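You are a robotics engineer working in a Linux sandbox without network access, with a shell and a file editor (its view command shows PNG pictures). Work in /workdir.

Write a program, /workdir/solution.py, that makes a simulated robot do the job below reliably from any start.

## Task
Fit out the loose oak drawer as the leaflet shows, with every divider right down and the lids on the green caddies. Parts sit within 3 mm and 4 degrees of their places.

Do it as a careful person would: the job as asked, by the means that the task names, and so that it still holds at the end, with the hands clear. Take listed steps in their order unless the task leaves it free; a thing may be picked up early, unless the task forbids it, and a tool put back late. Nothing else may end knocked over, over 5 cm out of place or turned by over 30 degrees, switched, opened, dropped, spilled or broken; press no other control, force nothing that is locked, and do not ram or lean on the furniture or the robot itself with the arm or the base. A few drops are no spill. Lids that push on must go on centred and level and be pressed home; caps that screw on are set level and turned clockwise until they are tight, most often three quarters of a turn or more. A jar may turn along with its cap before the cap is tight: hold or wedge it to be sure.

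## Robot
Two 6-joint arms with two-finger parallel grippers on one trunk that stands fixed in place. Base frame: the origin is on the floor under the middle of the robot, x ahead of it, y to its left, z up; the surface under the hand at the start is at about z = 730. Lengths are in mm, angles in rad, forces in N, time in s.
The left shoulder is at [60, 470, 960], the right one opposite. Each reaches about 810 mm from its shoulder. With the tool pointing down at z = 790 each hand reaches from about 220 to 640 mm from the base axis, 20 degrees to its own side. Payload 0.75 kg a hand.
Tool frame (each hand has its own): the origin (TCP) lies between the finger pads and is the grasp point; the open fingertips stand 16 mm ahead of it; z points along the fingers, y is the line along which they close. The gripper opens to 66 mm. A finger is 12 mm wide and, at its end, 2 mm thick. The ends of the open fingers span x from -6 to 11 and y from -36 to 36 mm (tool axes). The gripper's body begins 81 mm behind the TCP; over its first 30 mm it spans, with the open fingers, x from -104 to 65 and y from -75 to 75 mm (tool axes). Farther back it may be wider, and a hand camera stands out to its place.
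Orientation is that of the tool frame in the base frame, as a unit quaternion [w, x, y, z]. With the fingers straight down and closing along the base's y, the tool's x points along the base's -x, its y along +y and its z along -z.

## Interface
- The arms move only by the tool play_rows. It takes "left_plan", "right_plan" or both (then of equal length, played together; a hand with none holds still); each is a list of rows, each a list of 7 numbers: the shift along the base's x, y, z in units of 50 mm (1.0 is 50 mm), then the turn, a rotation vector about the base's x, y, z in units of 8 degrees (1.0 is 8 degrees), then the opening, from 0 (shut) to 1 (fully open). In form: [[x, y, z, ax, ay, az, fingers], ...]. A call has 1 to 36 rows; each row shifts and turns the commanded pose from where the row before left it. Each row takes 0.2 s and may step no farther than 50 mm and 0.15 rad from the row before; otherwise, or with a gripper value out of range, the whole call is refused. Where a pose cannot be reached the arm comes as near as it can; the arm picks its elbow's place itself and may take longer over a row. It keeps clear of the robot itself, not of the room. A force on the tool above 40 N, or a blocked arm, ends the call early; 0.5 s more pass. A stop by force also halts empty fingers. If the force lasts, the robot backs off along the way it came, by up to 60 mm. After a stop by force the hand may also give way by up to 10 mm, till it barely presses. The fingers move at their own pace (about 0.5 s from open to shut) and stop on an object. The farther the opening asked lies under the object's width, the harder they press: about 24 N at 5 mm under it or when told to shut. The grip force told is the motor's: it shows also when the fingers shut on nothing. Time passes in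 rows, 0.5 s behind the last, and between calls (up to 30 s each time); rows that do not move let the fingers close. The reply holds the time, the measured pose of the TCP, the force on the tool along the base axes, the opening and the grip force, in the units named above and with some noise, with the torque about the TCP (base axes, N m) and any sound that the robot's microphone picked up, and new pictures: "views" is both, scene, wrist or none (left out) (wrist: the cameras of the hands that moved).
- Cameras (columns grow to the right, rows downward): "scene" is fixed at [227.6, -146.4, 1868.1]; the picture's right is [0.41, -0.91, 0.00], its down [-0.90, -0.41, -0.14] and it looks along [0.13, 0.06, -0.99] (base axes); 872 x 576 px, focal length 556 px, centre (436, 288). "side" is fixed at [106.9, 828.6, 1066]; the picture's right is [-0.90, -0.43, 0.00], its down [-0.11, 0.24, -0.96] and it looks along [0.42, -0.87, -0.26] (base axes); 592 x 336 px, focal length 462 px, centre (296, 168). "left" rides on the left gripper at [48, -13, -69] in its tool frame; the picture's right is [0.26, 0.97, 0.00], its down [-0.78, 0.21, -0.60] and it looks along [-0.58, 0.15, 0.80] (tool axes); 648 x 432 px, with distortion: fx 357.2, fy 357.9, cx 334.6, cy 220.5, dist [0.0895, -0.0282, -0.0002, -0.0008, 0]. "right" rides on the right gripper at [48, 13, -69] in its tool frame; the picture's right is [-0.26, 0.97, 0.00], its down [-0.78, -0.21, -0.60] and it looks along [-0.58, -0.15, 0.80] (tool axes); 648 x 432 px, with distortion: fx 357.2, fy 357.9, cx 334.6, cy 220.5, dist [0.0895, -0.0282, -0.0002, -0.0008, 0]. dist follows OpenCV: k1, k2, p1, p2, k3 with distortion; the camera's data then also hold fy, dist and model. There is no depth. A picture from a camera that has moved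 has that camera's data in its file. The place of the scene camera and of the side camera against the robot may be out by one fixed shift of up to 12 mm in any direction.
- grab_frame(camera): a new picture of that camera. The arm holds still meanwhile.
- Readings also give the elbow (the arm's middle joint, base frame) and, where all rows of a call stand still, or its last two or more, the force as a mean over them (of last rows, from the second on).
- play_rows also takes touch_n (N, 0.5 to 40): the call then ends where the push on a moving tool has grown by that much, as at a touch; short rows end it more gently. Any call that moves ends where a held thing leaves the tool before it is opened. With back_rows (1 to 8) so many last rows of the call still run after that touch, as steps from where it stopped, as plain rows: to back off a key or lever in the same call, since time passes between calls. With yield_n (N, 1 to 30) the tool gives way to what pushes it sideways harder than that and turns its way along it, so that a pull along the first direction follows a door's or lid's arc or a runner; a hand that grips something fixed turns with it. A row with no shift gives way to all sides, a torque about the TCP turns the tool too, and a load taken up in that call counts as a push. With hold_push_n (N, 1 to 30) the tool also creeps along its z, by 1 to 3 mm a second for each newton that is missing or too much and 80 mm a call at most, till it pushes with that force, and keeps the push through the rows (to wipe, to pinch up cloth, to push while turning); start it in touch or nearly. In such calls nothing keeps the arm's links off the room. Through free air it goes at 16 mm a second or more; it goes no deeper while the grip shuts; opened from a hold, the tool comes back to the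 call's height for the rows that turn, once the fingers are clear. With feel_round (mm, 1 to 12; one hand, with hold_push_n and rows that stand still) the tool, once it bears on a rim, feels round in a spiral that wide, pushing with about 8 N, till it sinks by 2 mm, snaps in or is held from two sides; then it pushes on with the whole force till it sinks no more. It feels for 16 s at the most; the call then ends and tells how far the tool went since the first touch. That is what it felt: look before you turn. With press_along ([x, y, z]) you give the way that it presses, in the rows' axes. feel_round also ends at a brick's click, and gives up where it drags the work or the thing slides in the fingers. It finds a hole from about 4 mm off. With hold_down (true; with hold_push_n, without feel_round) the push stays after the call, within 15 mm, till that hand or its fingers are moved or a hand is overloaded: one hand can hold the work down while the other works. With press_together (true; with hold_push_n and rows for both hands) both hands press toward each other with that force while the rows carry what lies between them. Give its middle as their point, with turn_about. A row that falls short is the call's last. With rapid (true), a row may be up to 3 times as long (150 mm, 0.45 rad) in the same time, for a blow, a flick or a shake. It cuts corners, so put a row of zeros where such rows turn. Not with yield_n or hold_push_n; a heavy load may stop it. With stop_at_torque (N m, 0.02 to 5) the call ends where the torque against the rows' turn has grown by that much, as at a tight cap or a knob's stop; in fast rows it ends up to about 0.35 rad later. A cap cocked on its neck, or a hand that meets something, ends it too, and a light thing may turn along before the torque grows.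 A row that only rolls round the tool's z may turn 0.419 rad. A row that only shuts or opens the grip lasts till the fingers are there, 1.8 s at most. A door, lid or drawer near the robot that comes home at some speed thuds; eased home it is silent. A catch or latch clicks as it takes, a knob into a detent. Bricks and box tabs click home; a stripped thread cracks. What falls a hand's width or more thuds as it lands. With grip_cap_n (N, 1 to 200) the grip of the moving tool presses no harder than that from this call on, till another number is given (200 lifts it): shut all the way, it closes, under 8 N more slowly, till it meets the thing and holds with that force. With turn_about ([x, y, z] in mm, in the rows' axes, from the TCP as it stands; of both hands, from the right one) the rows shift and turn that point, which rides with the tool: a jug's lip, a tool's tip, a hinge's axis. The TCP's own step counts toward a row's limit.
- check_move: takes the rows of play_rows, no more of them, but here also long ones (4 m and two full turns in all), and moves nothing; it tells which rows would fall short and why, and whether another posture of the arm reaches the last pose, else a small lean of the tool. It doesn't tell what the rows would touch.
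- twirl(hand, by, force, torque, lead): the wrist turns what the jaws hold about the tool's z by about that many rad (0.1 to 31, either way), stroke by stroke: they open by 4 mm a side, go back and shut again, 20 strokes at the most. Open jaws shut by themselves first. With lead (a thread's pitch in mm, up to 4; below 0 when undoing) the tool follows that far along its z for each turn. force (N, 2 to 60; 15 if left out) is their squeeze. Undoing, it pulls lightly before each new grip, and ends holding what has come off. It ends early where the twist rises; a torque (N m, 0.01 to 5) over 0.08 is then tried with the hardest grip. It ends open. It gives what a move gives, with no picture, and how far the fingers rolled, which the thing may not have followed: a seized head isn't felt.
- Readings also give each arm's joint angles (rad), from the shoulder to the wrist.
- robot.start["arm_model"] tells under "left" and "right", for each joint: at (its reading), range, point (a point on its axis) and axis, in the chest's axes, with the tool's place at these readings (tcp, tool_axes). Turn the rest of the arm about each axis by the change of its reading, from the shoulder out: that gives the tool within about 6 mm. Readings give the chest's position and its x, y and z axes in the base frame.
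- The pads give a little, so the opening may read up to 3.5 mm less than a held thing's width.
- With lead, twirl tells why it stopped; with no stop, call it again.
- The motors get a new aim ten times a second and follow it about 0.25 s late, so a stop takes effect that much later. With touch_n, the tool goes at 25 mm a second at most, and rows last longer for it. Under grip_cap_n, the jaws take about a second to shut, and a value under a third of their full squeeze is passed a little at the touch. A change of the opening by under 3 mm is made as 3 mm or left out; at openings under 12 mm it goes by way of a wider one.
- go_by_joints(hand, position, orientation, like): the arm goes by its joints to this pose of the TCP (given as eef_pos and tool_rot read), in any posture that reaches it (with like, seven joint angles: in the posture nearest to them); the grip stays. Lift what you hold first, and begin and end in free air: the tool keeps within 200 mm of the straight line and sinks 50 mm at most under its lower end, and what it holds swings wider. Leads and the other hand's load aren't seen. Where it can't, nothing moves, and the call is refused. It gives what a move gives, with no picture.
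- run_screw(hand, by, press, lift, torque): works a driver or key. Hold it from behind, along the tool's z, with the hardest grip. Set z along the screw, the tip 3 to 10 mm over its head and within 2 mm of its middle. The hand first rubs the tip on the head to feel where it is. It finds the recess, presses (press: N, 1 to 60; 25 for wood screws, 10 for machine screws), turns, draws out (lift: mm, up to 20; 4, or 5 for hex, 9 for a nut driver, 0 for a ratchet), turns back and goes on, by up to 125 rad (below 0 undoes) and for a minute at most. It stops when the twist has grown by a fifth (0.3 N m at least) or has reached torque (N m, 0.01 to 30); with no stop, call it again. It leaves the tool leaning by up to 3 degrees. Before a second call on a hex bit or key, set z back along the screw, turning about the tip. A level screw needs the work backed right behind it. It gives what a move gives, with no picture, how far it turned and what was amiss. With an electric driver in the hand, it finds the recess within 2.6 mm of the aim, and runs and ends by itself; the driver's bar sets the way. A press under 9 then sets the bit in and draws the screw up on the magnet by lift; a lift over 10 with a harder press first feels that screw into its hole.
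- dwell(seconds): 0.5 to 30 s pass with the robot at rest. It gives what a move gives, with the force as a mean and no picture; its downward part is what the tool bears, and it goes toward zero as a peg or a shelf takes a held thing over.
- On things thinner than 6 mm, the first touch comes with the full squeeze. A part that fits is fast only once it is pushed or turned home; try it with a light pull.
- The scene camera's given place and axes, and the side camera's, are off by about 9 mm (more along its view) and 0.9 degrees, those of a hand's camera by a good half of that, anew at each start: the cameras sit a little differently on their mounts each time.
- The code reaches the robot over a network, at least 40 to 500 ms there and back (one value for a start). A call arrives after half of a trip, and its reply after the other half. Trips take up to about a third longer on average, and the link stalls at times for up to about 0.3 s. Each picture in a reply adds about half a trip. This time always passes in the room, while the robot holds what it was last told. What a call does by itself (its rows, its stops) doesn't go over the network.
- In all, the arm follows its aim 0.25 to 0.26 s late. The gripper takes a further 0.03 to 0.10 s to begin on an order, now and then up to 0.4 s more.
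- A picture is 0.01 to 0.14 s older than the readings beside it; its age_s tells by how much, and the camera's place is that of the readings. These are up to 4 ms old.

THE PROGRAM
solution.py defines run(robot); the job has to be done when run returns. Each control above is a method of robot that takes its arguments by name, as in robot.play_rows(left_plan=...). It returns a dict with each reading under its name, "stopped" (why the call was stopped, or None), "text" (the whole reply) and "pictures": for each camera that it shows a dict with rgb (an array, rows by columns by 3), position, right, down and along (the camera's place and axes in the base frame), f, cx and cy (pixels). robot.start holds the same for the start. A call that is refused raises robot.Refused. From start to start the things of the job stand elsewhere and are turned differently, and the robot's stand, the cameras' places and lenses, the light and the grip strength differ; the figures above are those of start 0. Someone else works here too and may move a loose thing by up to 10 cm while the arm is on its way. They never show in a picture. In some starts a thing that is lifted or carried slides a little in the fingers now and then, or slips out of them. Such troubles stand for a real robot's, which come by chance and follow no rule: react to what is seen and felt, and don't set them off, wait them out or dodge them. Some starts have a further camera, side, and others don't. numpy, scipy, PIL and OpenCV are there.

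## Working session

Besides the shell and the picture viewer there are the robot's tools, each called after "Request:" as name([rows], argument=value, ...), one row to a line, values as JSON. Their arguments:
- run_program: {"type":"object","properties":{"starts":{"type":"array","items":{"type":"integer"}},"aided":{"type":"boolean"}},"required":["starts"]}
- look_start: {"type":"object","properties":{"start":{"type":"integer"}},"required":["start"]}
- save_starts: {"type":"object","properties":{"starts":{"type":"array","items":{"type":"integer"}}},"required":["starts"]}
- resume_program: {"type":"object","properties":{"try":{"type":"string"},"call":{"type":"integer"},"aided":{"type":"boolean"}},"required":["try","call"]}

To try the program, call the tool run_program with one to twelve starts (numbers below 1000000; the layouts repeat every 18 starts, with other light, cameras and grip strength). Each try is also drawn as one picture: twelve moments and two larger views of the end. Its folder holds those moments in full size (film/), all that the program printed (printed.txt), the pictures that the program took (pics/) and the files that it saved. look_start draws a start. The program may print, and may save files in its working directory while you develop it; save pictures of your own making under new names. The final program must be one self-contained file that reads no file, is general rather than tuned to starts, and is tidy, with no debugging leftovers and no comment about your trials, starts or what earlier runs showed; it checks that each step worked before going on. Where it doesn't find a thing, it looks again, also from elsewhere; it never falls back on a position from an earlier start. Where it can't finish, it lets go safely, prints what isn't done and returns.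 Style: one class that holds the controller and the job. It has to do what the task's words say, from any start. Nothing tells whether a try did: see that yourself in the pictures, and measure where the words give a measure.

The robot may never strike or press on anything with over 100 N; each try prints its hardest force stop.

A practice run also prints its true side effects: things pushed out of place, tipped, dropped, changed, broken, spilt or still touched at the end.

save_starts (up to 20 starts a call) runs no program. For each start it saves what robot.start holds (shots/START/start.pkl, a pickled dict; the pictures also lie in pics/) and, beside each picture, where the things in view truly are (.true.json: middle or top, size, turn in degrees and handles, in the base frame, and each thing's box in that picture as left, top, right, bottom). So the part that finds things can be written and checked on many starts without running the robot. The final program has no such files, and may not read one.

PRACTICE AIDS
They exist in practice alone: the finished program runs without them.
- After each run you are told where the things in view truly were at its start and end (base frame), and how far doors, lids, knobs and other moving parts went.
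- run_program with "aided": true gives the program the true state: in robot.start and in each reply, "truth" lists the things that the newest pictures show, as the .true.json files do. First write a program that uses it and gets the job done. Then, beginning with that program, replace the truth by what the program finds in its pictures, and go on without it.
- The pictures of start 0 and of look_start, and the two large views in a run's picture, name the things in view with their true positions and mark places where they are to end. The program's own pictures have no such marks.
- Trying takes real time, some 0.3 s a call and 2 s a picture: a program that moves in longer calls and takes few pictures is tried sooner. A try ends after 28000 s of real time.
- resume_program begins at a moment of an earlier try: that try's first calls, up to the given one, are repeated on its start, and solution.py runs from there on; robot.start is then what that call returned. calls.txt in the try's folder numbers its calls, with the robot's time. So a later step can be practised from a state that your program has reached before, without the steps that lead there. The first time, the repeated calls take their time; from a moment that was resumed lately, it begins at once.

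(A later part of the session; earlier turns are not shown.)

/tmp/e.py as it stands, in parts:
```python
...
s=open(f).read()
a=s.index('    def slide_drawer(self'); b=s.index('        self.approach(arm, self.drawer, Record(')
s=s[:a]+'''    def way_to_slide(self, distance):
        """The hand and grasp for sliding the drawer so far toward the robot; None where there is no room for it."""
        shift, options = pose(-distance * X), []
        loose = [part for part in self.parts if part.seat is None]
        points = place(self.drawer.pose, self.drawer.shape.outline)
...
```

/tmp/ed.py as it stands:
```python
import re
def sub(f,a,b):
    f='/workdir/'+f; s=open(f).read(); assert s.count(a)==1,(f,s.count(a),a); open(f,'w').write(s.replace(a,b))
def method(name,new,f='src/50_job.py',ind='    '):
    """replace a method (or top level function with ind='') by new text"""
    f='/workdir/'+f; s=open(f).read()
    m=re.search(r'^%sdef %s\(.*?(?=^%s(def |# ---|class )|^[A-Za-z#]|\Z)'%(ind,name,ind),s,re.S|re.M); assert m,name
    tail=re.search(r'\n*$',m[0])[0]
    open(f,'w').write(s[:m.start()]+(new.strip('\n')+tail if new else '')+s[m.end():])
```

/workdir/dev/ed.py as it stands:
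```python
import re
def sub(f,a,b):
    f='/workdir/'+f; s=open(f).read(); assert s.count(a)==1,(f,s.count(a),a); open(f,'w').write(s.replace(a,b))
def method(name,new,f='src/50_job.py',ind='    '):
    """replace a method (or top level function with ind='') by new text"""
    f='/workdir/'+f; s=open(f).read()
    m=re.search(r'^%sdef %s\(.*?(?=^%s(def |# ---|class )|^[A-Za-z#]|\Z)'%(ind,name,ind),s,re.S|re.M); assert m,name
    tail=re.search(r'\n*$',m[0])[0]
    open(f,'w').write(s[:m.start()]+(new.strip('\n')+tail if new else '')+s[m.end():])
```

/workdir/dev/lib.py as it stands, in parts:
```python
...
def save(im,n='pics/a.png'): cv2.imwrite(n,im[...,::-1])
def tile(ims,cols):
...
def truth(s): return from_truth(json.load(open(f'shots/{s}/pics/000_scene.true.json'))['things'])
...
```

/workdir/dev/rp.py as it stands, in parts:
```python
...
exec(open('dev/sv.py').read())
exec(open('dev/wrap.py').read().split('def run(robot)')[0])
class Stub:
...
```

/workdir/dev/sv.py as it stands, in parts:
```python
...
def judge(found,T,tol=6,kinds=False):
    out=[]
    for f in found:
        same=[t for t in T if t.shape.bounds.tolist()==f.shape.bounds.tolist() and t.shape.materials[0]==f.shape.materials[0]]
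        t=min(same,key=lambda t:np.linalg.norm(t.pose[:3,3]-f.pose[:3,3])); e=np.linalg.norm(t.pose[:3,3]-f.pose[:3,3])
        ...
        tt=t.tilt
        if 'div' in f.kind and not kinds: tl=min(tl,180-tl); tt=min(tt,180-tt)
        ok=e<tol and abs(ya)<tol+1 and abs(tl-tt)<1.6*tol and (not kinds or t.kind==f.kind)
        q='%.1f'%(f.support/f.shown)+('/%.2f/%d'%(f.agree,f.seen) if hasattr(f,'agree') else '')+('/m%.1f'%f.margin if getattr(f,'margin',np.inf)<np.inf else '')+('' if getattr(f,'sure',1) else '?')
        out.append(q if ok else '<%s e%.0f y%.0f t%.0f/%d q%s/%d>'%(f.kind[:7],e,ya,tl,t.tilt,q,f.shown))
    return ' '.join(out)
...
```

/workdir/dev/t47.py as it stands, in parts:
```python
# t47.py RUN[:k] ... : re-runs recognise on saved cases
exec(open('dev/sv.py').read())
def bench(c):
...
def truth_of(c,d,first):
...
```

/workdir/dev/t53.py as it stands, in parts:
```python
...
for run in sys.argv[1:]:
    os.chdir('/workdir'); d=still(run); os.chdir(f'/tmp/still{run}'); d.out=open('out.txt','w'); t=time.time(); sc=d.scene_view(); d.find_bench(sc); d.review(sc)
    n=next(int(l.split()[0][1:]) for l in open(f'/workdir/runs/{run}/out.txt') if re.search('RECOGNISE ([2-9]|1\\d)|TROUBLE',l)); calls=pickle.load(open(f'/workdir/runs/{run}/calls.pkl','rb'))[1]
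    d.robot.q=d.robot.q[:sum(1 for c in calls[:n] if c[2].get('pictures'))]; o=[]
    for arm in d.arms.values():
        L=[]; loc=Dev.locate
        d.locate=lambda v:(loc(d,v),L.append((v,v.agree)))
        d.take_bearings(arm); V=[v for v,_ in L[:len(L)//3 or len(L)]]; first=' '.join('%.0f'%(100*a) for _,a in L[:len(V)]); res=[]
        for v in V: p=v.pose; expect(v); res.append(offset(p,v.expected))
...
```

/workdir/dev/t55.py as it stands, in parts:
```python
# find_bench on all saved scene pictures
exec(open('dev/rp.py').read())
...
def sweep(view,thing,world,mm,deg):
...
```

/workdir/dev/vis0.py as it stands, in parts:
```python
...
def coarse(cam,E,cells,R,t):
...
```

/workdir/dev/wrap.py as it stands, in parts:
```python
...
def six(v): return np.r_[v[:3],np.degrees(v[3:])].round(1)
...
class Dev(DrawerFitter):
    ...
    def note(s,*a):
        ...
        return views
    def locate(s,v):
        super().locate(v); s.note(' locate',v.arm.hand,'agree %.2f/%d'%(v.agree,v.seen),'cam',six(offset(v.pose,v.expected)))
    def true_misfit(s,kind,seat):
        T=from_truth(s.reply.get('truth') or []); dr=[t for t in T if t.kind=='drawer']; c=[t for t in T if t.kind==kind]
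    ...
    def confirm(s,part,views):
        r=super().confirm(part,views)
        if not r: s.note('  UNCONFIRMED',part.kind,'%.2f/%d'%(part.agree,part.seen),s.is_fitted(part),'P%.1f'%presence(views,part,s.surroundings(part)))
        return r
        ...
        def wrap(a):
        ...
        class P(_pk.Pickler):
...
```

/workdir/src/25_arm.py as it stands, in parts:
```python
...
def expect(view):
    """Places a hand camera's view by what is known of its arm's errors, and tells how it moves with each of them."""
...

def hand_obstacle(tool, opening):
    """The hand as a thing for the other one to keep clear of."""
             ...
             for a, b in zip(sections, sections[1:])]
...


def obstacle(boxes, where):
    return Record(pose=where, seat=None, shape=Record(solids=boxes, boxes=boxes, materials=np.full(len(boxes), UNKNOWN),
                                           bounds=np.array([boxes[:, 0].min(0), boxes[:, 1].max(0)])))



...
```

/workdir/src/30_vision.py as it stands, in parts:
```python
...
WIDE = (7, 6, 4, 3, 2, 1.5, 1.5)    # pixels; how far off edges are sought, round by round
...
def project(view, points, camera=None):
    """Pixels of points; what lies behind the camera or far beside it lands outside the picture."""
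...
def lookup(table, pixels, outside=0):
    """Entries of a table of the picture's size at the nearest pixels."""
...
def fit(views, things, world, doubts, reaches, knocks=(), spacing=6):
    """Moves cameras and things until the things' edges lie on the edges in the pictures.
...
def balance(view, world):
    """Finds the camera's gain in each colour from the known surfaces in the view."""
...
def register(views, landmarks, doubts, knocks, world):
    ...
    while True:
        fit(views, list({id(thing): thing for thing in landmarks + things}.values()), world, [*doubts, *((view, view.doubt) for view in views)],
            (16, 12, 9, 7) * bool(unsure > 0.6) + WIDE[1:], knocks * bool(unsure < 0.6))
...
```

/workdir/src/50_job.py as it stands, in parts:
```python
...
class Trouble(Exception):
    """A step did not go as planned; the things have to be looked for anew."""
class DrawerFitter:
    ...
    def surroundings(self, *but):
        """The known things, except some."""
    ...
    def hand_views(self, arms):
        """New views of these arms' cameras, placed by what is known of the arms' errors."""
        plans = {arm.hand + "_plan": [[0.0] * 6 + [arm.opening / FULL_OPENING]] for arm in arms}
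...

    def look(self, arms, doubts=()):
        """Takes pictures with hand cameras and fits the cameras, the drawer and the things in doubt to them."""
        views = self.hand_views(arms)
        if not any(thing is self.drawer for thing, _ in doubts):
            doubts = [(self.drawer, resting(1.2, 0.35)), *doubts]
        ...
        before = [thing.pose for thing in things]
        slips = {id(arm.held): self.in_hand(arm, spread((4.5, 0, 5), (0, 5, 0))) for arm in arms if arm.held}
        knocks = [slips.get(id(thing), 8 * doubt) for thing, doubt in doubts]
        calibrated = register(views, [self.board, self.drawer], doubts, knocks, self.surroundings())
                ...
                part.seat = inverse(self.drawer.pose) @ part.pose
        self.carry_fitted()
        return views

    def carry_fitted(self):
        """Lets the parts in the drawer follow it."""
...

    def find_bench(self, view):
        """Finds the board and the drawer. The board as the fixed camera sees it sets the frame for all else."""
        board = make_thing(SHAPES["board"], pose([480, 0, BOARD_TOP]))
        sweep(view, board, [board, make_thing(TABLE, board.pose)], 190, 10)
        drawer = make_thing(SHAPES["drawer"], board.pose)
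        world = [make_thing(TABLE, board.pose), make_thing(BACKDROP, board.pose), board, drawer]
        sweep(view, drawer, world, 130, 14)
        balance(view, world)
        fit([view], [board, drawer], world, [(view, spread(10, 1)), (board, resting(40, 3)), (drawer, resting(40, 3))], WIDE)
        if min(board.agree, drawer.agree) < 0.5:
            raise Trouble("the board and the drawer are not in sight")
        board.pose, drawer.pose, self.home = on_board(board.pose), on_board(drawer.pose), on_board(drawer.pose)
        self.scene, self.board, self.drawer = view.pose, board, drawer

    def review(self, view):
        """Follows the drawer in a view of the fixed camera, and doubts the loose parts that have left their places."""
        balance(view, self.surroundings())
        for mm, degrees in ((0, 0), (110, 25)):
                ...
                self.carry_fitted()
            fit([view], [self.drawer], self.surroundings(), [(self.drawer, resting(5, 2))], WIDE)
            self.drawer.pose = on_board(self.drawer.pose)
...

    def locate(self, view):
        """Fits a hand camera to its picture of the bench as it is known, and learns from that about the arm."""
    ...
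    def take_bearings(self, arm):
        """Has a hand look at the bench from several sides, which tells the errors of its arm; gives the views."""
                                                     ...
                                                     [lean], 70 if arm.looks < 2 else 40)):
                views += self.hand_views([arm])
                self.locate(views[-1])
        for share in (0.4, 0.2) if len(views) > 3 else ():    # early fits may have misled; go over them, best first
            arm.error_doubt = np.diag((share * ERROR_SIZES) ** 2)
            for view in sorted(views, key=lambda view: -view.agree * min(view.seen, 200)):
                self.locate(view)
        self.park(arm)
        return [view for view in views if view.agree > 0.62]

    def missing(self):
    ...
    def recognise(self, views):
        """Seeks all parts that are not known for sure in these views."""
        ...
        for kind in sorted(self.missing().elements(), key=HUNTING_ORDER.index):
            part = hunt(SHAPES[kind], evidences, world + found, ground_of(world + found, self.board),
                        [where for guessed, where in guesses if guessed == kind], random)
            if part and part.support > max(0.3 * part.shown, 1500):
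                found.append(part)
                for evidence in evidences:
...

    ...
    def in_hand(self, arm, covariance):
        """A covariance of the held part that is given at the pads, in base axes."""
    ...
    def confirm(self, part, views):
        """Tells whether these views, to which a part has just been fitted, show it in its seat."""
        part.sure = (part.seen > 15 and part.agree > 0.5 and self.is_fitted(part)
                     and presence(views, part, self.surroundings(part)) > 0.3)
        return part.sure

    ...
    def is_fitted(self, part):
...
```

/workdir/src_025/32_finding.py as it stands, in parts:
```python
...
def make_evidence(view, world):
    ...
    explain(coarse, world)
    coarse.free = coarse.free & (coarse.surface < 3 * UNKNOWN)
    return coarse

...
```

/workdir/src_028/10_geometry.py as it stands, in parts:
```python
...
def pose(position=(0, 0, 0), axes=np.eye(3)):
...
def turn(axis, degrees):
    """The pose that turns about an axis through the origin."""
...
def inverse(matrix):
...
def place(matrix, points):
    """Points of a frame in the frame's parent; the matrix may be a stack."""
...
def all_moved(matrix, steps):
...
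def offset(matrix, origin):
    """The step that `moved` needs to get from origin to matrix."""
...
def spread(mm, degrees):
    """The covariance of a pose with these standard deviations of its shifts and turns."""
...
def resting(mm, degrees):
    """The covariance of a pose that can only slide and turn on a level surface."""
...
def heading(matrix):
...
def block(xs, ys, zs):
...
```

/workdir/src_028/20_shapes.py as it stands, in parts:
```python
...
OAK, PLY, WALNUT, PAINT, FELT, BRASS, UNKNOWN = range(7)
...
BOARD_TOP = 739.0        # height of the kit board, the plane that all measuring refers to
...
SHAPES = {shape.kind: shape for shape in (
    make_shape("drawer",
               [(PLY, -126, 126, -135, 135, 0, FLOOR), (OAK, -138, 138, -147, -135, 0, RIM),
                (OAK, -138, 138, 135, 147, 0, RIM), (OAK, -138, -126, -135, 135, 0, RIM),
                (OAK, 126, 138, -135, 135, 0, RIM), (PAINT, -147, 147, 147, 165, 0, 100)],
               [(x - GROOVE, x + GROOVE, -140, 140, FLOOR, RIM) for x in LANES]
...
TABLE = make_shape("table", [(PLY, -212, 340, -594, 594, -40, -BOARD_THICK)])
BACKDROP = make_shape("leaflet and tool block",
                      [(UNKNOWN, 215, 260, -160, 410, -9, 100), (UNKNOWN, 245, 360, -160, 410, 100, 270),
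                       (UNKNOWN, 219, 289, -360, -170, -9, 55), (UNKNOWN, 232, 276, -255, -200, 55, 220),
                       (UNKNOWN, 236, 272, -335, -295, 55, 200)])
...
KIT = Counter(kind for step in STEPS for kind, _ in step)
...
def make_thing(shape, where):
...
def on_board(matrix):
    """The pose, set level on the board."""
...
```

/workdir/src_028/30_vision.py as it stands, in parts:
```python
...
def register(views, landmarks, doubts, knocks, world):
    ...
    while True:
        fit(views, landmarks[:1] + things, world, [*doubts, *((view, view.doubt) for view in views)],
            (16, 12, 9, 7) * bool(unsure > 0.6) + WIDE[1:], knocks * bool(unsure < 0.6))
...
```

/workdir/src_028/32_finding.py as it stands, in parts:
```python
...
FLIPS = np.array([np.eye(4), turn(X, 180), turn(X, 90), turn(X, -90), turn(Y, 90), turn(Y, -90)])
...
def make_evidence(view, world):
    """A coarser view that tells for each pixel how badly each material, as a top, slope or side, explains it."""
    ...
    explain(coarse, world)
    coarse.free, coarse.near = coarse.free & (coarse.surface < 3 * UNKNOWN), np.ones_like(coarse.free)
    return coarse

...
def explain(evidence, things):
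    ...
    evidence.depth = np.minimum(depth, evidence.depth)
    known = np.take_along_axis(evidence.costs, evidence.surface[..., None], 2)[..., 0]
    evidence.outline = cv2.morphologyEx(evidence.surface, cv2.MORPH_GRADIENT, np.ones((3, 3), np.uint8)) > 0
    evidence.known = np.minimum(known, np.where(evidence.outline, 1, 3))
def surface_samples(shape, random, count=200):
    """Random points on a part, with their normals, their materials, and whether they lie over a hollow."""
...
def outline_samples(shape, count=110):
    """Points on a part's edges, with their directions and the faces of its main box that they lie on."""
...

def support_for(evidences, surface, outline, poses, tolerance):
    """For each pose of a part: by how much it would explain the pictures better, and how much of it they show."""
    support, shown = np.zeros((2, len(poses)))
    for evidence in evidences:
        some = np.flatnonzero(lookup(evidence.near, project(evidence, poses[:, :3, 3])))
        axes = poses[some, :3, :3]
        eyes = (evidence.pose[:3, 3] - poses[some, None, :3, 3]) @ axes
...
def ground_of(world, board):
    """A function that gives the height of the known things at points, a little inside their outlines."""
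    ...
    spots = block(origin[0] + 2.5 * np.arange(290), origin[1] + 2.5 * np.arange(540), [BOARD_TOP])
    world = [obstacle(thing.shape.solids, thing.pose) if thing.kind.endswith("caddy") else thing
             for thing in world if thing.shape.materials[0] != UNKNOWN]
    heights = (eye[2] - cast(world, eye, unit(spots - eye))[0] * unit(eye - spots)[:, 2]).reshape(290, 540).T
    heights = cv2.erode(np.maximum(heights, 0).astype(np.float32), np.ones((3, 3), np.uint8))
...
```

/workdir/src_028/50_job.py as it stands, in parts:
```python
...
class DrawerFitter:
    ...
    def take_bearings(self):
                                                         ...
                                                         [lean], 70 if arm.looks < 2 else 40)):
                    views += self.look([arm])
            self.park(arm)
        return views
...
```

```bash
cd /workdir && cat > /tmp/e1.py <<'E'
exec(open('/workdir/dev/ed.py').read())
method('find_bench','''
    def find_bench(self, view):
        """Finds the board and the drawer. The board as the fixed camera sees it sets the frame for all else."""
        board = make_thing(SHAPES["board"], pose([480, 0, BOARD_TOP]))
        sweep(view, board, [board, make_thing(TABLE, board.pose)], 190, 10)
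        drawer = make_thing(SHAPES["drawer"], board.pose)
        world = [make_thing(TABLE, board.pose), make_thing(BACKDROP, board.pose), board]
        fit([view], [board], world, [(view, spread(10, 1)), (board, resting(40, 3))], (12, 9) + WIDE)
        sweep(view, drawer, world + [drawer], 130, 14)
        balance(view, world + [drawer])
        fit([view], [board, drawer], world + [drawer],
            [(drawer, resting(5, 2)), (view, spread(10, 1)), (board, resting(40, 3))], WIDE[2:], [resting(8, 1)])
        if min(board.agree, drawer.agree) < 0.5:
            raise Trouble("the board and the drawer are not in sight")
        board.pose, drawer.pose, self.home = on_board(board.pose), on_board(drawer.pose), on_board(drawer.pose)
        self.scene, self.board, self.drawer = view.pose, board, drawer
''')
sub('src/50_job.py','''[(self.drawer, resting(5, 2))], WIDE)''','''[(self.drawer, resting(5, 2))], WIDE[2:], [resting(8, 1)])''')
E
python3 /tmp/e1.py; timeout 200 python3 dev/t55.py 0 > /tmp/o1.txt 2>&1 &  timeout 200 python3 dev/t55.py 1 > /tmp/o2.txt 2>&1; wait; cat /tmp/o1.txt /tmp/o2.txt
```

```text
023_start18 1s 0.93 0.83 [-0.1  0.   0. ] sweep [-0.4 -2.3  0.5]
023_start20 2s 0.86 0.85 [-0.5 -0.7  0. ] sweep [10.4 23.7 -0.5]
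024_start23 1s 0.89 0.81 [-0.4  0.6 -0. ] sweep [15.8  0.4  0. ]
024_start25 1s 0.91 0.78 [-0.1  0.4  0. ] sweep [10.3 22.1  0. ]
025_start22 1s 0.91 0.88 [-0.1 -0.1  0. ] sweep [ 7.7 22.   0. ]
025_start28 1s 0.92 0.96 [-0.1 -0.8  0. ] sweep [-0.3 15.7  0. ]
026_start26 1s 0.85 0.84 [ 0.2 -0.8  0. ] sweep [ -6.1 -16.7   0. ]
026_start30 2s 0.85 0.86 [-0.5  0.5 -0. ] sweep [ 13.1 -10.5   0. ]
028_start34 1s 0.88 0.98 [-0.2 -0.7 -0. ] sweep [ 21.6 -11.2   0. ]
028_start49 1s 0.82 0.82 [-0.3 -0.7  0. ] sweep [18.5 10.2  0. ]
023_start19 1s 0.94 0.96 [-0.2  0.3 -0. ] sweep [15.9 16.5  0. ]
023_start21 1s 0.91 0.87 [-0.5 -0.6  0. ] sweep [-5.7 -0.8  0. ]
024_start24 1s 0.86 0.81 [-0.  -0.3  0.1] sweep [ 2.4 -7.8  0. ]
024_start26 1s 0.85 0.84 [ 0.3 -0.8  0. ] sweep [ -6.1 -16.7   0. ]
025_start27 1s 0.82 0.75 [ 0.2 -0.5  0. ] sweep [-0.4  8.6  0. ]
025_start33 1s 0.88 0.78 [-0.   0.1  0. ] sweep [ 18.7 -10.4   0. ]
026_start29 1s 0.87 0.80 [-0.4  0.3  0. ] sweep [-5.5 -8.   0. ]
026_start32 1s 0.89 0.76 [-0.  -0.9  0. ] sweep [ 2.4 -8.8 -0.5]
028_start44 1s 0.82 0.82 [-0.2  0.2  0. ] sweep [26.7  5.8  0.9]
028_start53 1s 0.87 0.82 [-0.2  0.3 -0. ] sweep [-8.4 -2.5  0. ]
```

```bash
cd /workdir && cat > /tmp/e1.py <<'E'
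exec(open('/workdir/dev/ed.py').read())
sub('src/30_vision.py','''        fit(views, list({id(thing): thing for thing in landmarks + things}.values()), world,''','''        fit(views, landmarks[:1] + things, world,''')
f='src/50_job.py'
method('locate','')
sub(f,'''                views += self.hand_views([arm])
                self.locate(views[-1])
''','''                views += self.look([arm])
''')
sub(f,'''                self.locate(view)
''','''                self.interpret([view])
''')
sub(f,'''        """New views of these arms' cameras, placed by what is known of the arms' errors."""''','''        """New views of these arms' cameras."""''')
sub(f,'''        """Takes pictures with hand cameras and fits the cameras, the drawer and the things in doubt to them."""
        views = self.hand_views(arms)
''','''        """Takes pictures with hand cameras and learns from them; gives the views."""
        views = self.hand_views(arms)
        self.interpret(views, doubts)
        return views

    def interpret(self, views, doubts=()):
        """Fits hand cameras, the drawer and the things in doubt to the pictures."""
        for view in views:
            expect(view)
''')
sub(f,'''        slips = {id(arm.held): self.in_hand(arm, spread((4.5, 0, 5), (0, 5, 0))) for arm in arms if arm.held}
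''','''        slips = {id(arm.held): self.in_hand(arm, spread((4.5, 0, 5), (0, 5, 0))) for arm in self.arms.values() if arm.held}
''')
sub(f,'''        self.carry_fitted()
        return views

    def carry_fitted''','''        self.carry_fitted()

    def carry_fitted''')
sub('dev/wrap.py','''    def locate(s,v):
        super().locate(v); s.note(' locate',v.arm.hand,'agree %.2f/%d'%(v.agree,v.seen),'cam',six(offset(v.pose,v.expected)))
''','''    def take_bearings(s,arm):
        V=super().take_bearings(arm); s.note('BEARINGS',arm.hand,' '.join('%.2f'%v.agree for v in V)); return V
''')
sub('dev/t53.py','''        L=[]; loc=Dev.locate
        d.locate=lambda v:(loc(d,v),L.append((v,v.agree)))
        d.take_bearings(arm); V=[v for v,_ in L[:len(L)//3 or len(L)]]''','''        L=[]
        d.interpret=lambda v,*a:(Dev.interpret(d,v,*a),L.append((v[0],v[0].agree)))
        d.take_bearings(arm); V=list({id(v):v for v,_ in L}.values())''')
sub('dev/t53.py','d.review(sc)\n','d.review(sc); d.recognise([sc])\n')
E
python3 /tmp/e1.py; timeout 550 python3 dev/t53.py 028_start44 028_start34 025_start28 026_start32 024_start26 > /tmp/o1.txt 2>&1 & timeout 550 python3 dev/t53.py 028_start49 028_start53 023_start18 025_start22 025_start27 > /tmp/o2.txt 2>&1; wait; cat /tmp/o1.txt /tmp/o2.txt
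```

```text
28/44 39s 72 85 95 88 97 93 96 -> 72 83 96 84 97 97 96 (1.0 mm 0.16) | 98 99 93 93 70 68 -> 98 99 86 93 69 68 (0.6 mm 0.21)
28/34 32s 96 91 96 -> 96 91 96 (0.5 mm 0.07) | 96 82 76 86 91 77 87 -> 96 81 76 86 91 77 86 (0.7 mm 0.10)
25/28 33s 78 89 83 85 85 -> 78 89 83 85 85 (0.6 mm 0.09) | 96 92 89 98 88 92 -> 96 92 89 95 89 92 (1.4 mm 0.18)
26/32 36s 69 80 96 87 82 92 81 -> 69 80 96 86 82 92 81 (0.7 mm 0.13) | 88 78 92 90 89 76 -> 89 78 91 91 88 76 (0.6 mm 0.11)
24/26 34s 71 92 80 96 95 89 -> 71 93 81 96 95 89 (0.9 mm 0.12) | 98 96 96 95 82 77 -> 98 94 96 95 82 77 (1.6 mm 0.26)
28/49 37s 92 86 87 92 95 85 -> 92 87 86 92 95 84 (0.7 mm 0.13) | 67 50 67 59 71 74 29 -> 97 80 72 80 97 75 79 (2.2 mm 0.54)
28/53 39s 79 91 99 93 97 98 93 -> 79 90 99 91 97 98 93 (0.7 mm 0.16) | 89 66 86 89 96 86 72 -> 90 99 83 87 96 91 72 (1.2 mm 0.23)
23/18 37s 80 91 92 96 97 93 -> 80 91 94 96 97 94 (0.7 mm 0.09) | 51 99 92 96 95 90 84 -> 98 98 92 96 97 90 84 (0.4 mm 0.16)
25/22 31s 73 90 84 97 87 -> 73 90 83 96 87 (0.6 mm 0.17) | 98 68 84 77 74 86 -> 97 81 83 76 75 86 (0.6 mm 0.11)
25/27 29s 90 90 76 74 -> 90 90 75 74 (0.1 mm 0.06) | 92 93 88 88 -> 93 92 88 88 (0.6 mm 0.16)
```

```bash
cd /workdir && cat > /tmp/e1.py <<'E'
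exec(open('/workdir/dev/ed.py').read())
f='src/32_finding.py'
sub(f,'''    coarse.free, coarse.near = coarse.free & (coarse.surface < 3 * UNKNOWN), np.ones_like(coarse.free)
''','''    coarse.free = coarse.free & (coarse.surface < 3 * UNKNOWN)
''')
sub(f,'''def support_for(evidences, surface, outline, poses, tolerance):
    """For each pose of a part: by how much it would explain the pictures better, and how much of it they show."""
    support, shown = np.zeros((2, len(poses)))
    for evidence in evidences:
        some = np.flatnonzero(lookup(evidence.near, project(evidence, poses[:, :3, 3])))
''','''def support_for(evidences, shape, poses, tolerance, random):
    """For each pose of a part: by how much it would explain the pictures better, and how much of it they show.
    Of many poses, a view weighs only those that are `near` a clue."""
    surface, outline = surface_samples(shape, random), outline_samples(shape)
    support, shown = np.zeros((2, len(poses)))
    for evidence in evidences:
        some = np.flatnonzero(lookup(evidence.near, project(evidence, poses[:, :3, 3]))) if len(poses) > 1 else [0]
''')
method('presence','''
def presence(evidences, part):
    """How much better the pictures are explained with the part than without it: in all, and for each mm^2 shown."""
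    (support,), (shown,) = support_for(evidences, part.shape, part.pose[None], 1.5, np.random.default_rng(0))
    return support, support / (shown + 300)
''',f=f,ind='')
method('hunt','''
def clues_for(shape, evidences, ground):
    """Where the views show the part's material and nothing known explains it: places and lines of sight."""
    clues = []
    for evidence in evidences:
        odd = (evidence.known - evidence.costs[..., 3 * shape.materials[0]] > 1.5) & evidence.free
        evidence.near = cv2.distanceTransform(np.uint8(~odd), cv2.DIST_L1, 3) < 150
        rays = evidence.rays[odd.ravel()]
        clues.append(np.c_[evidence.pose[:3, 3] + rays * evidence.depth[odd][:, None], rays])
    clues = np.concatenate(clues)
    return clues[(np.abs(ground(clues) - clues[:, 2]) < 60) & (clues[:, 5] < -0.2)]


def hunt(shape, evidences, ground, clues, shunned, random):
    """The resting pose of a part, away from the shunned spots, that best explains the clues."""
    def rest(poses):
        points = place(poses, shape.outline)
        poses[:, 2, 3] += (ground(points) - points[..., 2]).max(1)
        return poses

    surface, sizes = surface_samples(shape, random), np.ptp(shape.solids[0], axis=0) / 2
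    levers, count = np.sqrt(sizes @ sizes - sizes ** 2), 6000
    spots, rays = np.split(random.choice(clues, count), 2, axis=1)
    angles = np.c_[random.uniform(0, 360, count), random.choice([0, 90, 180], count, p=[0.6, 0.3, 0.1])]
    tilts = random.normal(size=(count, 3)) * np.minimum(22 / levers, 0.5) * (random.random((count, 1)) < 0.3)
    poses = np.tile(np.eye(4), (count, 1, 1))
    poses[:, :3, :3] = (Rotation.from_euler("ZX", angles, degrees=True) * Rotation.from_rotvec(tilts)).as_matrix()
    on_top = (poses[:, 2, :3] @ surface.normals.T > 0.5) * ~surface.hollow * random.random((count, len(surface.points)))
    arms = (poses[:, :3, :3] @ surface.points[on_top.argmax(1), :, None])[..., 0]
    poses[:, :3, 3] = spots - arms
    heights = rest(poses)[:, 2, 3] + arms[:, 2]
    poses[:, :3, 3] = spots + rays * ((heights - spots[:, 2]) / rays[:, 2])[:, None] - arms
    count = 700
    for tolerance, kept in ((6, 100), (5, 70), (4, 50), (3, 30), (2.5, 20), (2, 10), (1.5, 5), (1.5, 3), (1.5, 1)):
        support = support_for(evidences, shape, rest(poses), tolerance, random)[0]
        for spot in shunned:
            support[np.linalg.norm(poses[:, :3, 3] - spot, axis=1) < 70] = -np.inf
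        tilted, overturned = np.abs(poses[:, 2, :3]).max(1) < 0.99999, poses[:, 2, 2] < 0.7
        order = np.argsort(-support * (1 - 0.1 * tilted - 0.15 * overturned * (len(shape.symmetries) == 4)))[:kept]
        poses = np.resize(poses[order], (count, 4, 4))
        steps = random.normal(size=(count, 7)) * np.exp(-4 * random.random((count, 7))) * 8 * tolerance
        steps[:kept] = 0
        poses[kept:] = poses[kept:] @ random.choice(FLIPS, count - kept, p=[0.85, 0.07, 0.02, 0.02, 0.02, 0.02])
        tilts = steps[:, 3:6] / levers * (random.random((count, 1)) < 0.3)
        poses[:, :3, 3] += (poses[:, :3, :3] @ (steps[:, :3] * np.sqrt(sizes / sizes.max()))[..., None])[..., 0]
        poses[:, :3, :3] = (Rotation.from_rotvec(np.outer(steps[:, 6] / levers.max(), Z)).as_matrix() @ poses[:, :3, :3]
                            @ Rotation.from_rotvec(tilts).as_matrix())
    return poses[0]


def seek(shape, evidences, world, ground, guesses, random):
    """The part, in a guessed pose or resting anywhere, that the pictures bear out best; None without a sign of it.
    Where the colours suit a part but the edges do not, it is hunted again elsewhere."""
    def weigh(where):
        part, twin = make_thing(shape, where), make_thing(shape, where)
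        if presence(evidences, part)[1] > 0:
            fit([evidence.view for evidence in evidences], [twin], world + [twin], [(twin, spread(2.5, 4))],
                WIDE[1:], spacing=8)
            support, density = presence(evidences, twin)
            part.quality = twin.agree * twin.seen / (twin.seen + 10)
            part.merit = support * (0.1 + part.quality)
            candidates.extend([part] * bool(support > 1500 and density > 0.3))

    clues, candidates, shunned = clues_for(shape, evidences, ground), [], []
    for where in guesses:
        weigh(where)
    while len(clues) > 10 and len(shunned) < 2 + (len(evidences) > 1):
        where = hunt(shape, evidences, ground, clues, shunned, random)
        weigh(where)
        shunned.append(where[:3, 3])
        if any(part.quality > 0.5 for part in candidates):
            break
    return max(candidates, key=lambda part: part.merit, default=None)
''',f=f,ind='')
f='src/50_job.py'
sub(f,'part = hunt(SHAPES[kind]','part = seek(SHAPES[kind]')
sub(f,'''            if part and part.support > max(0.3 * part.shown, 1500):
''','''            if part:
''')
sub(f,'''        part.sure = (part.seen > 15 and part.agree > 0.5 and self.is_fitted(part)
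                     and presence(views, part, self.surroundings(part)) > 0.3)
''','''        evidences = [make_evidence(view, self.surroundings(part)) for view in views]
        part.sure = part.seen > 15 and part.agree > 0.5 and self.is_fitted(part) and presence(evidences, part)[1] > 0.3
''')
sub('dev/wrap.py',"presence(views,part,s.surroundings(part))","presence([make_evidence(v,s.surroundings(part)) for v in views],part)[1]")
sub('dev/sv.py',"q='%.1f'%(f.support/f.shown)+('/%.2f/%d'","q=('%.2f/%d'")
sub('dev/sv.py',"q%s/%d>'%(f.kind[:7],e,ya,tl,t.tilt,q,f.shown))","q%s>'%(f.kind[:7],e,ya,tl,t.tilt,q))")
E
python3 /tmp/e1.py; timeout 570 python3 dev/t47.py 028_start34:0,1,3 026_start30:1,2,3,5,6,9 026_start26 025_start27 > /tmp/o1.txt 2>&1 & timeout 570 python3 dev/t47.py 024_start23 024_start24 025_start22 025_start28 025_start33 > /tmp/o2.txt 2>&1; wait; cat /tmp/o1.txt /tmp/o2.txt
```

```text
028_start34 0 76s 0.91/151 <lid e402 y-28 t120/0 q0.36/99?> 0.95/156 0.87/203 0.91/203 0.88/72 0.94/176/m12.8 0.90/383/m9.0 0.93/350/m5.9 0.89/357/m5.6 0.89/170/m5.1 0.97/93/m1.0? {}
028_start34 1 31s <lid e163 y-19 t37/0 q0.35/49?> 0.92/169/m2.4? {}
028_start34 3 31s <lid e397 y-28 t120/0 q0.35/105?> {}
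026_start30 1 5s 1.00/101 {}
026_start30 2 5s 0.67/77 {}
026_start30 3 6s 0.66/131 {}
026_start30 5 9s 0.84/235 {}
026_start30 6 5s 0.69/54? {}
026_start30 9 9s 0.78/246 {}
026_start26 0 92s 0.90/175 0.92/77 0.89/358 0.94/118 0.81/158 0.87/198 0.92/554/m12.7 0.92/508/m10.1 0.85/473/m9.4 0.93/208/m9.3 0.97/153/m1.9? 0.91/114/m0.4? {}
025_start27 0 54s 0.85/111 <lid e4 y-6 t5/16 q0.71/55?> 0.89/83 0.86/105 0.91/243 0.90/192 0.90/175/m13.1 0.94/416/m10.8 0.86/347/m7.6 0.92/350/m5.5 0.89/76/m4.3 0.92/69/m1.1? {}
024_start23 0 71s 0.89/103 0.89/50? 0.94/211 0.89/158 0.90/265 0.79/134 0.98/126/m7.4 0.91/273/m4.4 0.89/310/m4.2 0.91/303/m4.0 0.92/169/m2.9 0.90/125/m2.4? {}
024_start24 0 84s 0.93/181 0.86/103 0.93/383 0.91/134 0.89/101 0.85/90 0.96/624/m14.1 0.94/202/m13.4 0.89/456/m11.5 0.91/598/m10.3 0.92/97/m1.1? 1.00/104/m1.0? {}
025_start22 0 71s 0.89/190 0.89/171 0.90/294 0.86/291 0.91/255 0.77/122 0.94/188/m13.6 0.92/411/m9.6 0.94/469/m8.4 0.86/357/m7.1 0.79/66/m3.1? 0.91/100/m0.7? {}
025_start28 0 75s 0.96/147 0.82/146 0.83/308 0.78/271 0.76/195 0.93/170 0.88/299/m16.5 0.87/483/m10.3 0.79/508/m8.9 0.86/94/m4.2 0.71/298/m2.9 0.96/78/m1.0? {}
025_start33 0 90s 0.90/176 0.81/114 0.89/312 0.90/130 0.92/160 0.88/165 0.98/313/m18.5 0.87/575/m15.9 0.81/644/m11.5 0.95/502/m10.5 0.85/132/m4.9 0.90/64/m2.3? {}
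```

```bash
cd /workdir && cat > dev/t48.py <<'E'
exec(open('dev/t47.py').read().split("if __name__")[0])
C=pickle.load(open('cases/rc_028_start34.pkl','rb')); c=C[-1]
d,views=bench(c); T=truth_of(c,d,True); g=min([t for t in T if t.kind=='lid'],key=lambda t:t.pose[1,3])
world=d.surroundings(); ev=[make_evidence(v,world) for v in views]; ground=ground_of(world,d.board)
im=np.full((420,700,3),255,np.uint8); px=lambda p:np.c_[(-(p[:,1]-d.board.pose[1,3])+700)/2,(420-(p[:,0]-d.board.pose[0,3]))/2].astype(int)
for m,col in ((OAK,(0,0,0)),(BRASS,(255,0,0))):
    cl=clues_for(Record(materials=[m]),ev,ground); n=np.linalg.norm(cl[:,:2]-g.pose[:2,3],axis=1)<45; print(m,len(cl),n.sum())
    u=px(cl); u=u[(u>=0).all(1)&(u<[700,420]).all(1)]; im[u[:,1],u[:,0]]=col
cv2.polylines(im,[px(place(d.board.pose,block((-189,189),(-459,459),[0])[[0,1,3,2]]))],True,(0,160,0)); cv2.circle(im,tuple(px(g.pose[None,:3,3])[0]),20,(0,0,255))
save(im)
E
timeout 400 python3 dev/t48.py
```

```text
0 13183 339
5 2871 132
```

View /workdir/pics/a.png

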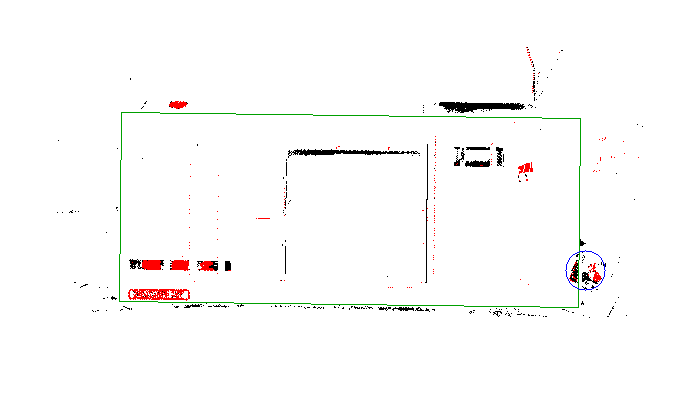

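```bash
cd /workdir && cat > /tmp/q.py <<'E'
exec(open('dev/lib.py').read())
for s in range(18):
    T=truth(s); b=[t for t in T if t.kind=='board'][0]
    for t in T:
        if t.kind in KIT:
            if t.tilt>80: t.pose=t.pose@turn(X,90)
            p=place(inverse(b.pose)@t.pose,t.shape.outline)
            if p[:,0].max()>205: print(s,t.kind,t.tilt,p.min(0).round(),p.max(0).round())
E
python3 /tmp/q.py
```

```text
4 short divider 0 [ 196. -216.   -9.] [ 208. -140.   23.]
13 short divider 56 [ 201. -250.  -14.] [ 209. -176.   18.]
```

```bash
cd /workdir && cat > /tmp/e1.py <<'E'
exec(open('/workdir/dev/ed.py').read())
f='src/32_finding.py'
sub(f,'''    world = [obstacle(thing.shape.solids, thing.pose) if thing.kind.endswith("caddy") else thing
             for thing in world if thing.shape.materials[0] != UNKNOWN]
''','''    world = [obstacle(thing.shape.solids, thing.pose) if thing.kind.endswith("caddy") else thing for thing in world]
''')
sub(f,'''        order = np.argsort(-support * (1 - 0.1 * tilted - 0.15 * overturned * (len(shape.symmetries) == 4)))[:kept]
        poses = np.resize(poses[order], (count, 4, 4))
''','''        support *= 1 - 0.1 * tilted - 0.15 * overturned * (len(shape.symmetries) == 4)
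        order = np.argsort(-support)[:10 * kept]
        spots = poses[order, :2, 3]
        better_near = np.tril(np.linalg.norm(spots - spots[:, None], axis=2) < 60, -1).sum(1)
        order = order[np.argsort(-support[order] / (1 + better_near * kept / 1000))[:kept]]    # keeps the search spread
        poses = np.resize(poses[order], (count, 4, 4))
''')
method('obstacle','''
def obstacle(boxes, where):
    return make_thing(Record(kind="obstacle", solids=boxes, boxes=boxes, materials=np.full(len(boxes), UNKNOWN),
                             bounds=np.array([boxes[:, 0].min(0), boxes[:, 1].max(0)])), where)
''',f='src/25_arm.py',ind='')
E
python3 /tmp/e1.py; cat > dev/t56.py <<'E'
# how often a single missing part is found: t56.py RUN:k seeds
exec(open('dev/t47.py').read().split("if __name__")[0])
if os.environ.get('SET'): exec(os.environ['SET'])
run,k=sys.argv[1].split(':'); c=pickle.load(open(f'cases/rc_{run}.pkl','rb'))[int(k)]
d,views=bench(c); T=truth_of(c,d,True); world=d.surroundings(); ev=[make_evidence(v,world) for v in views]; ground=ground_of(world,d.board); kind=list(d.missing())[0]
_h=hunt
def hunt(*a):
    p=_h(*a); print((inverse(d.board.pose)@p)[:3,3].round(),'%.0f'%presence(ev,make_thing(a[0],p))[0],end=' '); return p
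for seed in range(int(sys.argv[2])):
    p=seek(SHAPES[kind],ev,world,ground,[],np.random.default_rng(seed)); print('=>',judge([p],T) if p else None,flush=True)
E
timeout 500 python3 dev/t56.py 028_start34:3 8
```

```text
[ 98. -40.  44.] 3283 [-213. -299.   26.] 2259 [-114. -469.    6.] 3114 => ?
[95. 35. 46.] 5253 [ 95. -37.  45.] 4129 [-204.  266.   27.] 2707 => <lid e382 y-38 t119/0 q?>
[95. 50. 44.] 6654 [102. -54.  40.] 1105 [ 185. -259.   22.] 5654 => <lid e396 y-30 t118/0 q?>
[-231. -309.   -0.] 721 [ 186. -267.   20.] 7621 [95. 49. 44.] 6287 => <lid e395 y-30 t117/0 q?>
[ 188. -240.   20.] 6762 [-116. -471.    5.] 5086 => ?
[96. 28. 45.] 5381 [ 185. -256.   21.] 7160 [-220. -311.    3.] 1289 => <lid e147 y23 t52/0 q?>
[95. 30. 45.] 5220 [-231. -310.   -6.] 498 [-227.  277.    6.] 718 => <lid e377 y-40 t121/0 q?>
[ 187. -260.   19.] 5920 [94. 43. 44.] 6352 [-210. -308.   29.] 3502 => <lid e390 y-34 t118/0 q?>
```

```bash
cd /workdir && cat > /tmp/e1.py <<'E'
exec(open('/workdir/dev/ed.py').read())
f='src/32_finding.py'
sub(f,'''    known = np.take_along_axis(evidence.costs, evidence.surface[..., None], 2)[..., 0]
''','''    usual, in_other_light = (np.take_along_axis(evidence.costs, kinds[..., None], 2)[..., 0]
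                             for kinds in (evidence.surface, evidence.surface // 3 * 3 + 1))
    known = np.minimum(usual, in_other_light + 1)
''')
sub(f,'''    while len(clues) > 10 and len(shunned) < 2 + (len(evidences) > 1):''','''    while len(clues) > 10 and len(shunned) < min(len(evidences) + 1, 6):''')
sub(f,'''        shunned.append(where[:3, 3])
''','''        shunned.append(where[:3, 3])
        clues = clues[np.linalg.norm(clues[:, :2] - where[:2, 3], axis=1) > 50]
''')
E
python3 /tmp/e1.py; timeout 500 python3 dev/t56.py 028_start34:3 8
```

```text
[ 186. -252.   21.] 7279 [95. 20. 44.] 5224 [-220. -308.   -3.] 1310 [-205.  268.   29.] 3546 [-204.   84.   26.] 1648 [-209. -132.   27.] 1968 => <lid e366 y22 t120/0 q?>
[93. 52. 43.] 5704 [ 96. -31.  45.] 4392 [-231. -319.   -5.] 1065 [-220.  268.    6.] 464 [-214. -101.   -5.] 228 [-205.  396.   18.] -2267 => <lid e399 y33 t120/0 q?>
[94. 52. 44.] 5922 [ 185. -263.   20.] 6729 [-204.  273.   26.] 3446 [-207. -132.   29.] 1786 [-209. -308.   19.] 2813 [-204.   73.   28.] 1955 => <lid e398 y29 t118/0 q?>
[95. 45. 44.] 5979 [ 186. -251.   21.] 6886 [-203. -290.   25.] 1764 [ 96. -36.  46.] 3861 [-213. -135.   27.] 1152 [-234. -511.   -3.] -95 => <lid e392 y-29 t119/0 q?>
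[95. 57. 44.] 6634 [-220. -300.   -8.] 1264 [ 96. -29.  46.] 4242 [-224.   79.    1.] 489 [ 184. -254.   21.] 6373 [-204.  272.   27.] 3326 => <lid e403 y-25 t120/0 q?>
[ 185. -258.   21.] 7419 [95. 48. 45.] 6215 [-205. -307.   26.] 1653 [-206.  348.   29.] 384 [ 96. -34.  46.] 4003 [-203. -112.   28.] 2189 => <lid e145 y42 t53/0 q?>
[95. 55. 43.] 6776 [ 95. -31.  45.] 4731 [-209. -301.   26.] 3737 [ 186. -255.   22.] 7119 [-220.  253.    6.] 462 [-203.  184.   26.] 1580 => <lid e401 y-26 t120/0 q?>
[94. 54. 44.] 6089 [ 96. -27.  44.] 3934 [ 186. -247.   21.] 6344 [-210. -308.   29.] 3537 [-227.  250.    3.] 221 [-213.  458.   26.] 1941 => <lid e400 y-31 t117/0 q?>
```

```bash
cd /workdir && cat > dev/t48.py <<'E'
exec(open('dev/t47.py').read().split("if __name__")[0])
C=pickle.load(open('cases/rc_028_start34.pkl','rb')); c=C[-1]
d,views=bench(c); T=truth_of(c,d,True); g=min([t for t in T if t.kind=='lid'],key=lambda t:t.pose[1,3])
world=d.surroundings(); ev=[make_evidence(v,world) for v in views]; ground=ground_of(world,d.board)
fit(views,[g],world+[g],[(g,spread(3,8))],(9,8)+WIDE,spacing=8); print(presence(ev,g),[round(presence([e],g)[0]) for e in ev])
pts=place(g.pose,g.shape.outline); print('rest shift',(ground(pts)-pts[:,2]).max())
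cl=clues_for(g.shape,ev,ground); n=np.linalg.norm(cl[:,:2]-g.pose[:2,3],axis=1)<45; print(len(cl),n.sum())
_s=support_for
def support_for(e,sh,P,t,r):
    o=_s(e,sh,P,t,r); m=np.linalg.norm(P[:,:2,3]-g.pose[:2,3],axis=1)<40
    if len(P)>1: print(t,m.sum(),'best near',o[0][m].max(initial=-1).round(),'rank',(o[0]>o[0][m].max(initial=-1)).sum(),'best',o[0].max().round(),six(offset(P[m][o[0][m].argmax()],g.pose))[:3] if m.any() else '')
    return o
hunt(g.shape,ev,ground,cl,[],np.random.default_rng(0)); print(); p=hunt(g.shape,ev,ground,cl[n],[],np.random.default_rng(0))
rnd=np.random.default_rng(0)
for s in (1,2,4,8): print(s,np.median(_s(ev,g.shape,all_moved(g.pose,rnd.normal(size=(100,6))*np.r_[s,s,0,0,0,s/30]),6,rnd)[0]))
print('flat',presence(ev,make_thing(g.shape,pose([*g.pose[:2,3],747])@turn(Z,heading(g.pose)))))
E
timeout 400 python3 dev/t48.py
```

```text
(np.float64(5116.23235888093), np.float64(0.7331564642569754)) [-351, 0, 0, 0, 0, 1046, 0, 0, 3531, 0, 300, 0, 590, 0, 0, 0]
rest shift 0.7605699865468978
7326 267
6 182 best near -1.0 rank 39 best 632.0 [ 2.5  9.9 17. ]
5 0 best near -1.0 rank 262 best 4090.0 
4 0 best near -1.0 rank 497 best 6301.0 
3 0 best near -1.0 rank 270 best 6423.0 
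2.5 0 best near -1.0 rank 498 best 8869.0 
2 0 best near -1.0 rank 517 best 8635.0 
1.5 0 best near -1.0 rank 485 best 6503.0 
1.5 0 best near -1.0 rank 505 best 7036.0 
1.5 0 best near -1.0 rank 498 best 7082.0 

6 4160 best near 2381.0 rank 0 best 2381.0 [2.5 5.3 4.6]
5 630 best near 3002.0 rank 0 best 3002.0 [2.5 5.3 4.6]
4 665 best near 3779.0 rank 0 best 3779.0 [2.5 5.3 4.6]
3 677 best near 2648.0 rank 0 best 2648.0 [2.5 5.3 4.6]
2.5 697 best near 4436.0 rank 0 best 4436.0 [0.8 2.3 3.6]
2 699 best near 3559.0 rank 0 best 3559.0 [2.  6.8 4.6]
1.5 700 best near 3200.0 rank 0 best 3200.0 [4.4 6.2 3.8]
1.5 700 best near 3454.0 rank 0 best 3454.0 [2.7 6.6 4.6]
1.5 700 best near 3270.0 rank 0 best 3270.0 [0.6 6.5 4.6]
1 2600.742850082298
2 1575.6832375772553
4 -1707.105105276753
8 -5893.445734440241
flat (np.float64(-820.5570687235304), np.float64(-0.11029529797684677))
```

```bash
cd /workdir && cat > /tmp/e1.py <<'E'
exec(open('/workdir/dev/ed.py').read())
f='src/32_finding.py'
sub(f,'''        support *= 1 - 0.1 * tilted - 0.15 * overturned * (len(shape.symmetries) == 4)
        order = np.argsort(-support)[:10 * kept]
        spots = poses[order, :2, 3]
        better_near = np.tril(np.linalg.norm(spots - spots[:, None], axis=2) < 60, -1).sum(1)
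        order = order[np.argsort(-support[order] / (1 + better_near * kept / 1000))[:kept]]    # keeps the search spread
        poses = np.resize(poses[order], (count, 4, 4))
''','''        order = np.argsort(np.abs(support) * (0.1 * tilted + 0.15 * overturned * (len(shape.symmetries) == 4)) - support)
        poses = np.resize(few_per_place(poses[order], 4)[:kept], (count, 4, 4))
''')
sub(f,'''        support = support_for(evidences, shape, rest(poses), tolerance, random)[0]
        for spot in shunned:
            support[np.linalg.norm(poses[:, :3, 3] - spot, axis=1) < 70] = -np.inf
''','''        support = support_for(evidences, shape, rest(poses), tolerance, random)[0]
        for spot in shunned:
            support -= 1e6 * (np.linalg.norm(poses[:, :3, 3] - spot, axis=1) < 60)
''')
sub(f,'''def hunt(shape,''','''def few_per_place(poses, most):
    """The poses, without those that come after so many others in the same square of the bench."""
    taken, kept = Counter(), []
    for where in poses:
        square = tuple(where[:2, 3] // 70)
        taken[square] += 1
        kept += [where] * (taken[square] <= most)
    return np.array(kept)


def hunt(shape,''')
sub(f,'''        part, twin = make_thing(shape, where), make_thing(shape, where)
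        if presence(evidences, part)[1] > 0:
            fit([evidence.view for evidence in evidences], [twin], world + [twin], [(twin, spread(2.5, 4))],
                WIDE[1:], spacing=8)
            support, density = presence(evidences, twin)
            part.quality = twin.agree * twin.seen / (twin.seen + 10)
''','''        part = make_thing(shape, where)
        if presence(evidences, part)[1] > 0:
            fit([evidence.view for evidence in evidences], [part], world + [part],
                [(part, spread(3, 8 if shape.kind == "lid" else 4))], (9, 8) * (shape.kind == "lid") + WIDE, spacing=8)
            support, density = presence(evidences, part)
            part.quality = part.agree * part.seen / (part.seen + 10)
''')
E
python3 /tmp/e1.py; timeout 500 python3 dev/t56.py 028_start34:3 8 & timeout 500 python3 dev/t56.py 025_start27:2 4 > /tmp/o2.txt; wait; cat /tmp/o2.txt
```

```text
[ 185. -260.   21.] 7266 [93. 47. 46.] 5445 [-219. -318.   -2.] 1340 [ 95. -32.  44.] 3722 [-204.   49.   28.] 1451 [-115. -470.    7.] 2829 => 0.95/55?
[95. 50. 44.] 6423 [ 96. -35.  45.] 4651 [-203.  233.   22.] 2993 [-221. -326.    1.] 860 [ 186. -253.   21.] 6346 [-211.  414.   29.] 900 => <lid e395 y36 t122/0 q0.29/119?>
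[96. 53. 44.] 6309 [ 185. -263.   21.] 6833 [ 96. -31.  44.] 4306 [-113. -471.    6.] 3676 => 0.96/53?
[95. 54. 43.] 6278 [ 187. -239.   20.] 6111 [ 95. -30.  44.] 3334 [-229. -320.  -11.] 1040 [ 198. -297.   36.] 4101 [-205.  264.   29.] 3268 => <lid e138 y-28 t125/0 q0.24/151?>
[95. 57. 44.] 6634 [ 185. -255.   21.] 7010 [ 95. -35.  46.] 4142 [-202.  203.   20.] 1809 [-205.   64.   29.] 2536 [-205.  269.   28.] 3287 => <lid e147 y-44 t53/0 q0.18/328?>
[ 186. -262.   20.] 6093 [94. 49. 44.] 6271 [ 96. -23.  41.] 3744 [-110. -467.    8.] -69 [-204.   77.   29.] 1946 [-209. -300.   27.] 3378 => <lid e396 y-29 t120/0 q0.34/104?>
[95. 51. 43.] 7018 [ 191. -264.   17.] 3062 [ 97. -31.  46.] 4116 [-210. -298.   29.] 3391 [-203.  229.   29.] 3170 [-204.  115.   29.] 1690 => <lid e398 y-27 t120/0 q0.35/100?>
[95. 27. 46.] 5756 [ 199. -264.   40.] 4262 [-204.  235.   29.] 3002 [-221. -303.   -1.] 1093 [ 96. -35.  44.] 4429 [-200.  418.   27.] -1059 => <lid e159 y-16 t134/0 q0.14/256?>
[ -23. -470.    6.] 7046 => 0.73/98?
[ -21. -469.    6.] 5002 => 0.71/98?
[ -21. -469.    6.] 7181 => 0.70/98?
[ -22. -472.    6.] 7929 => 0.72/98?
```

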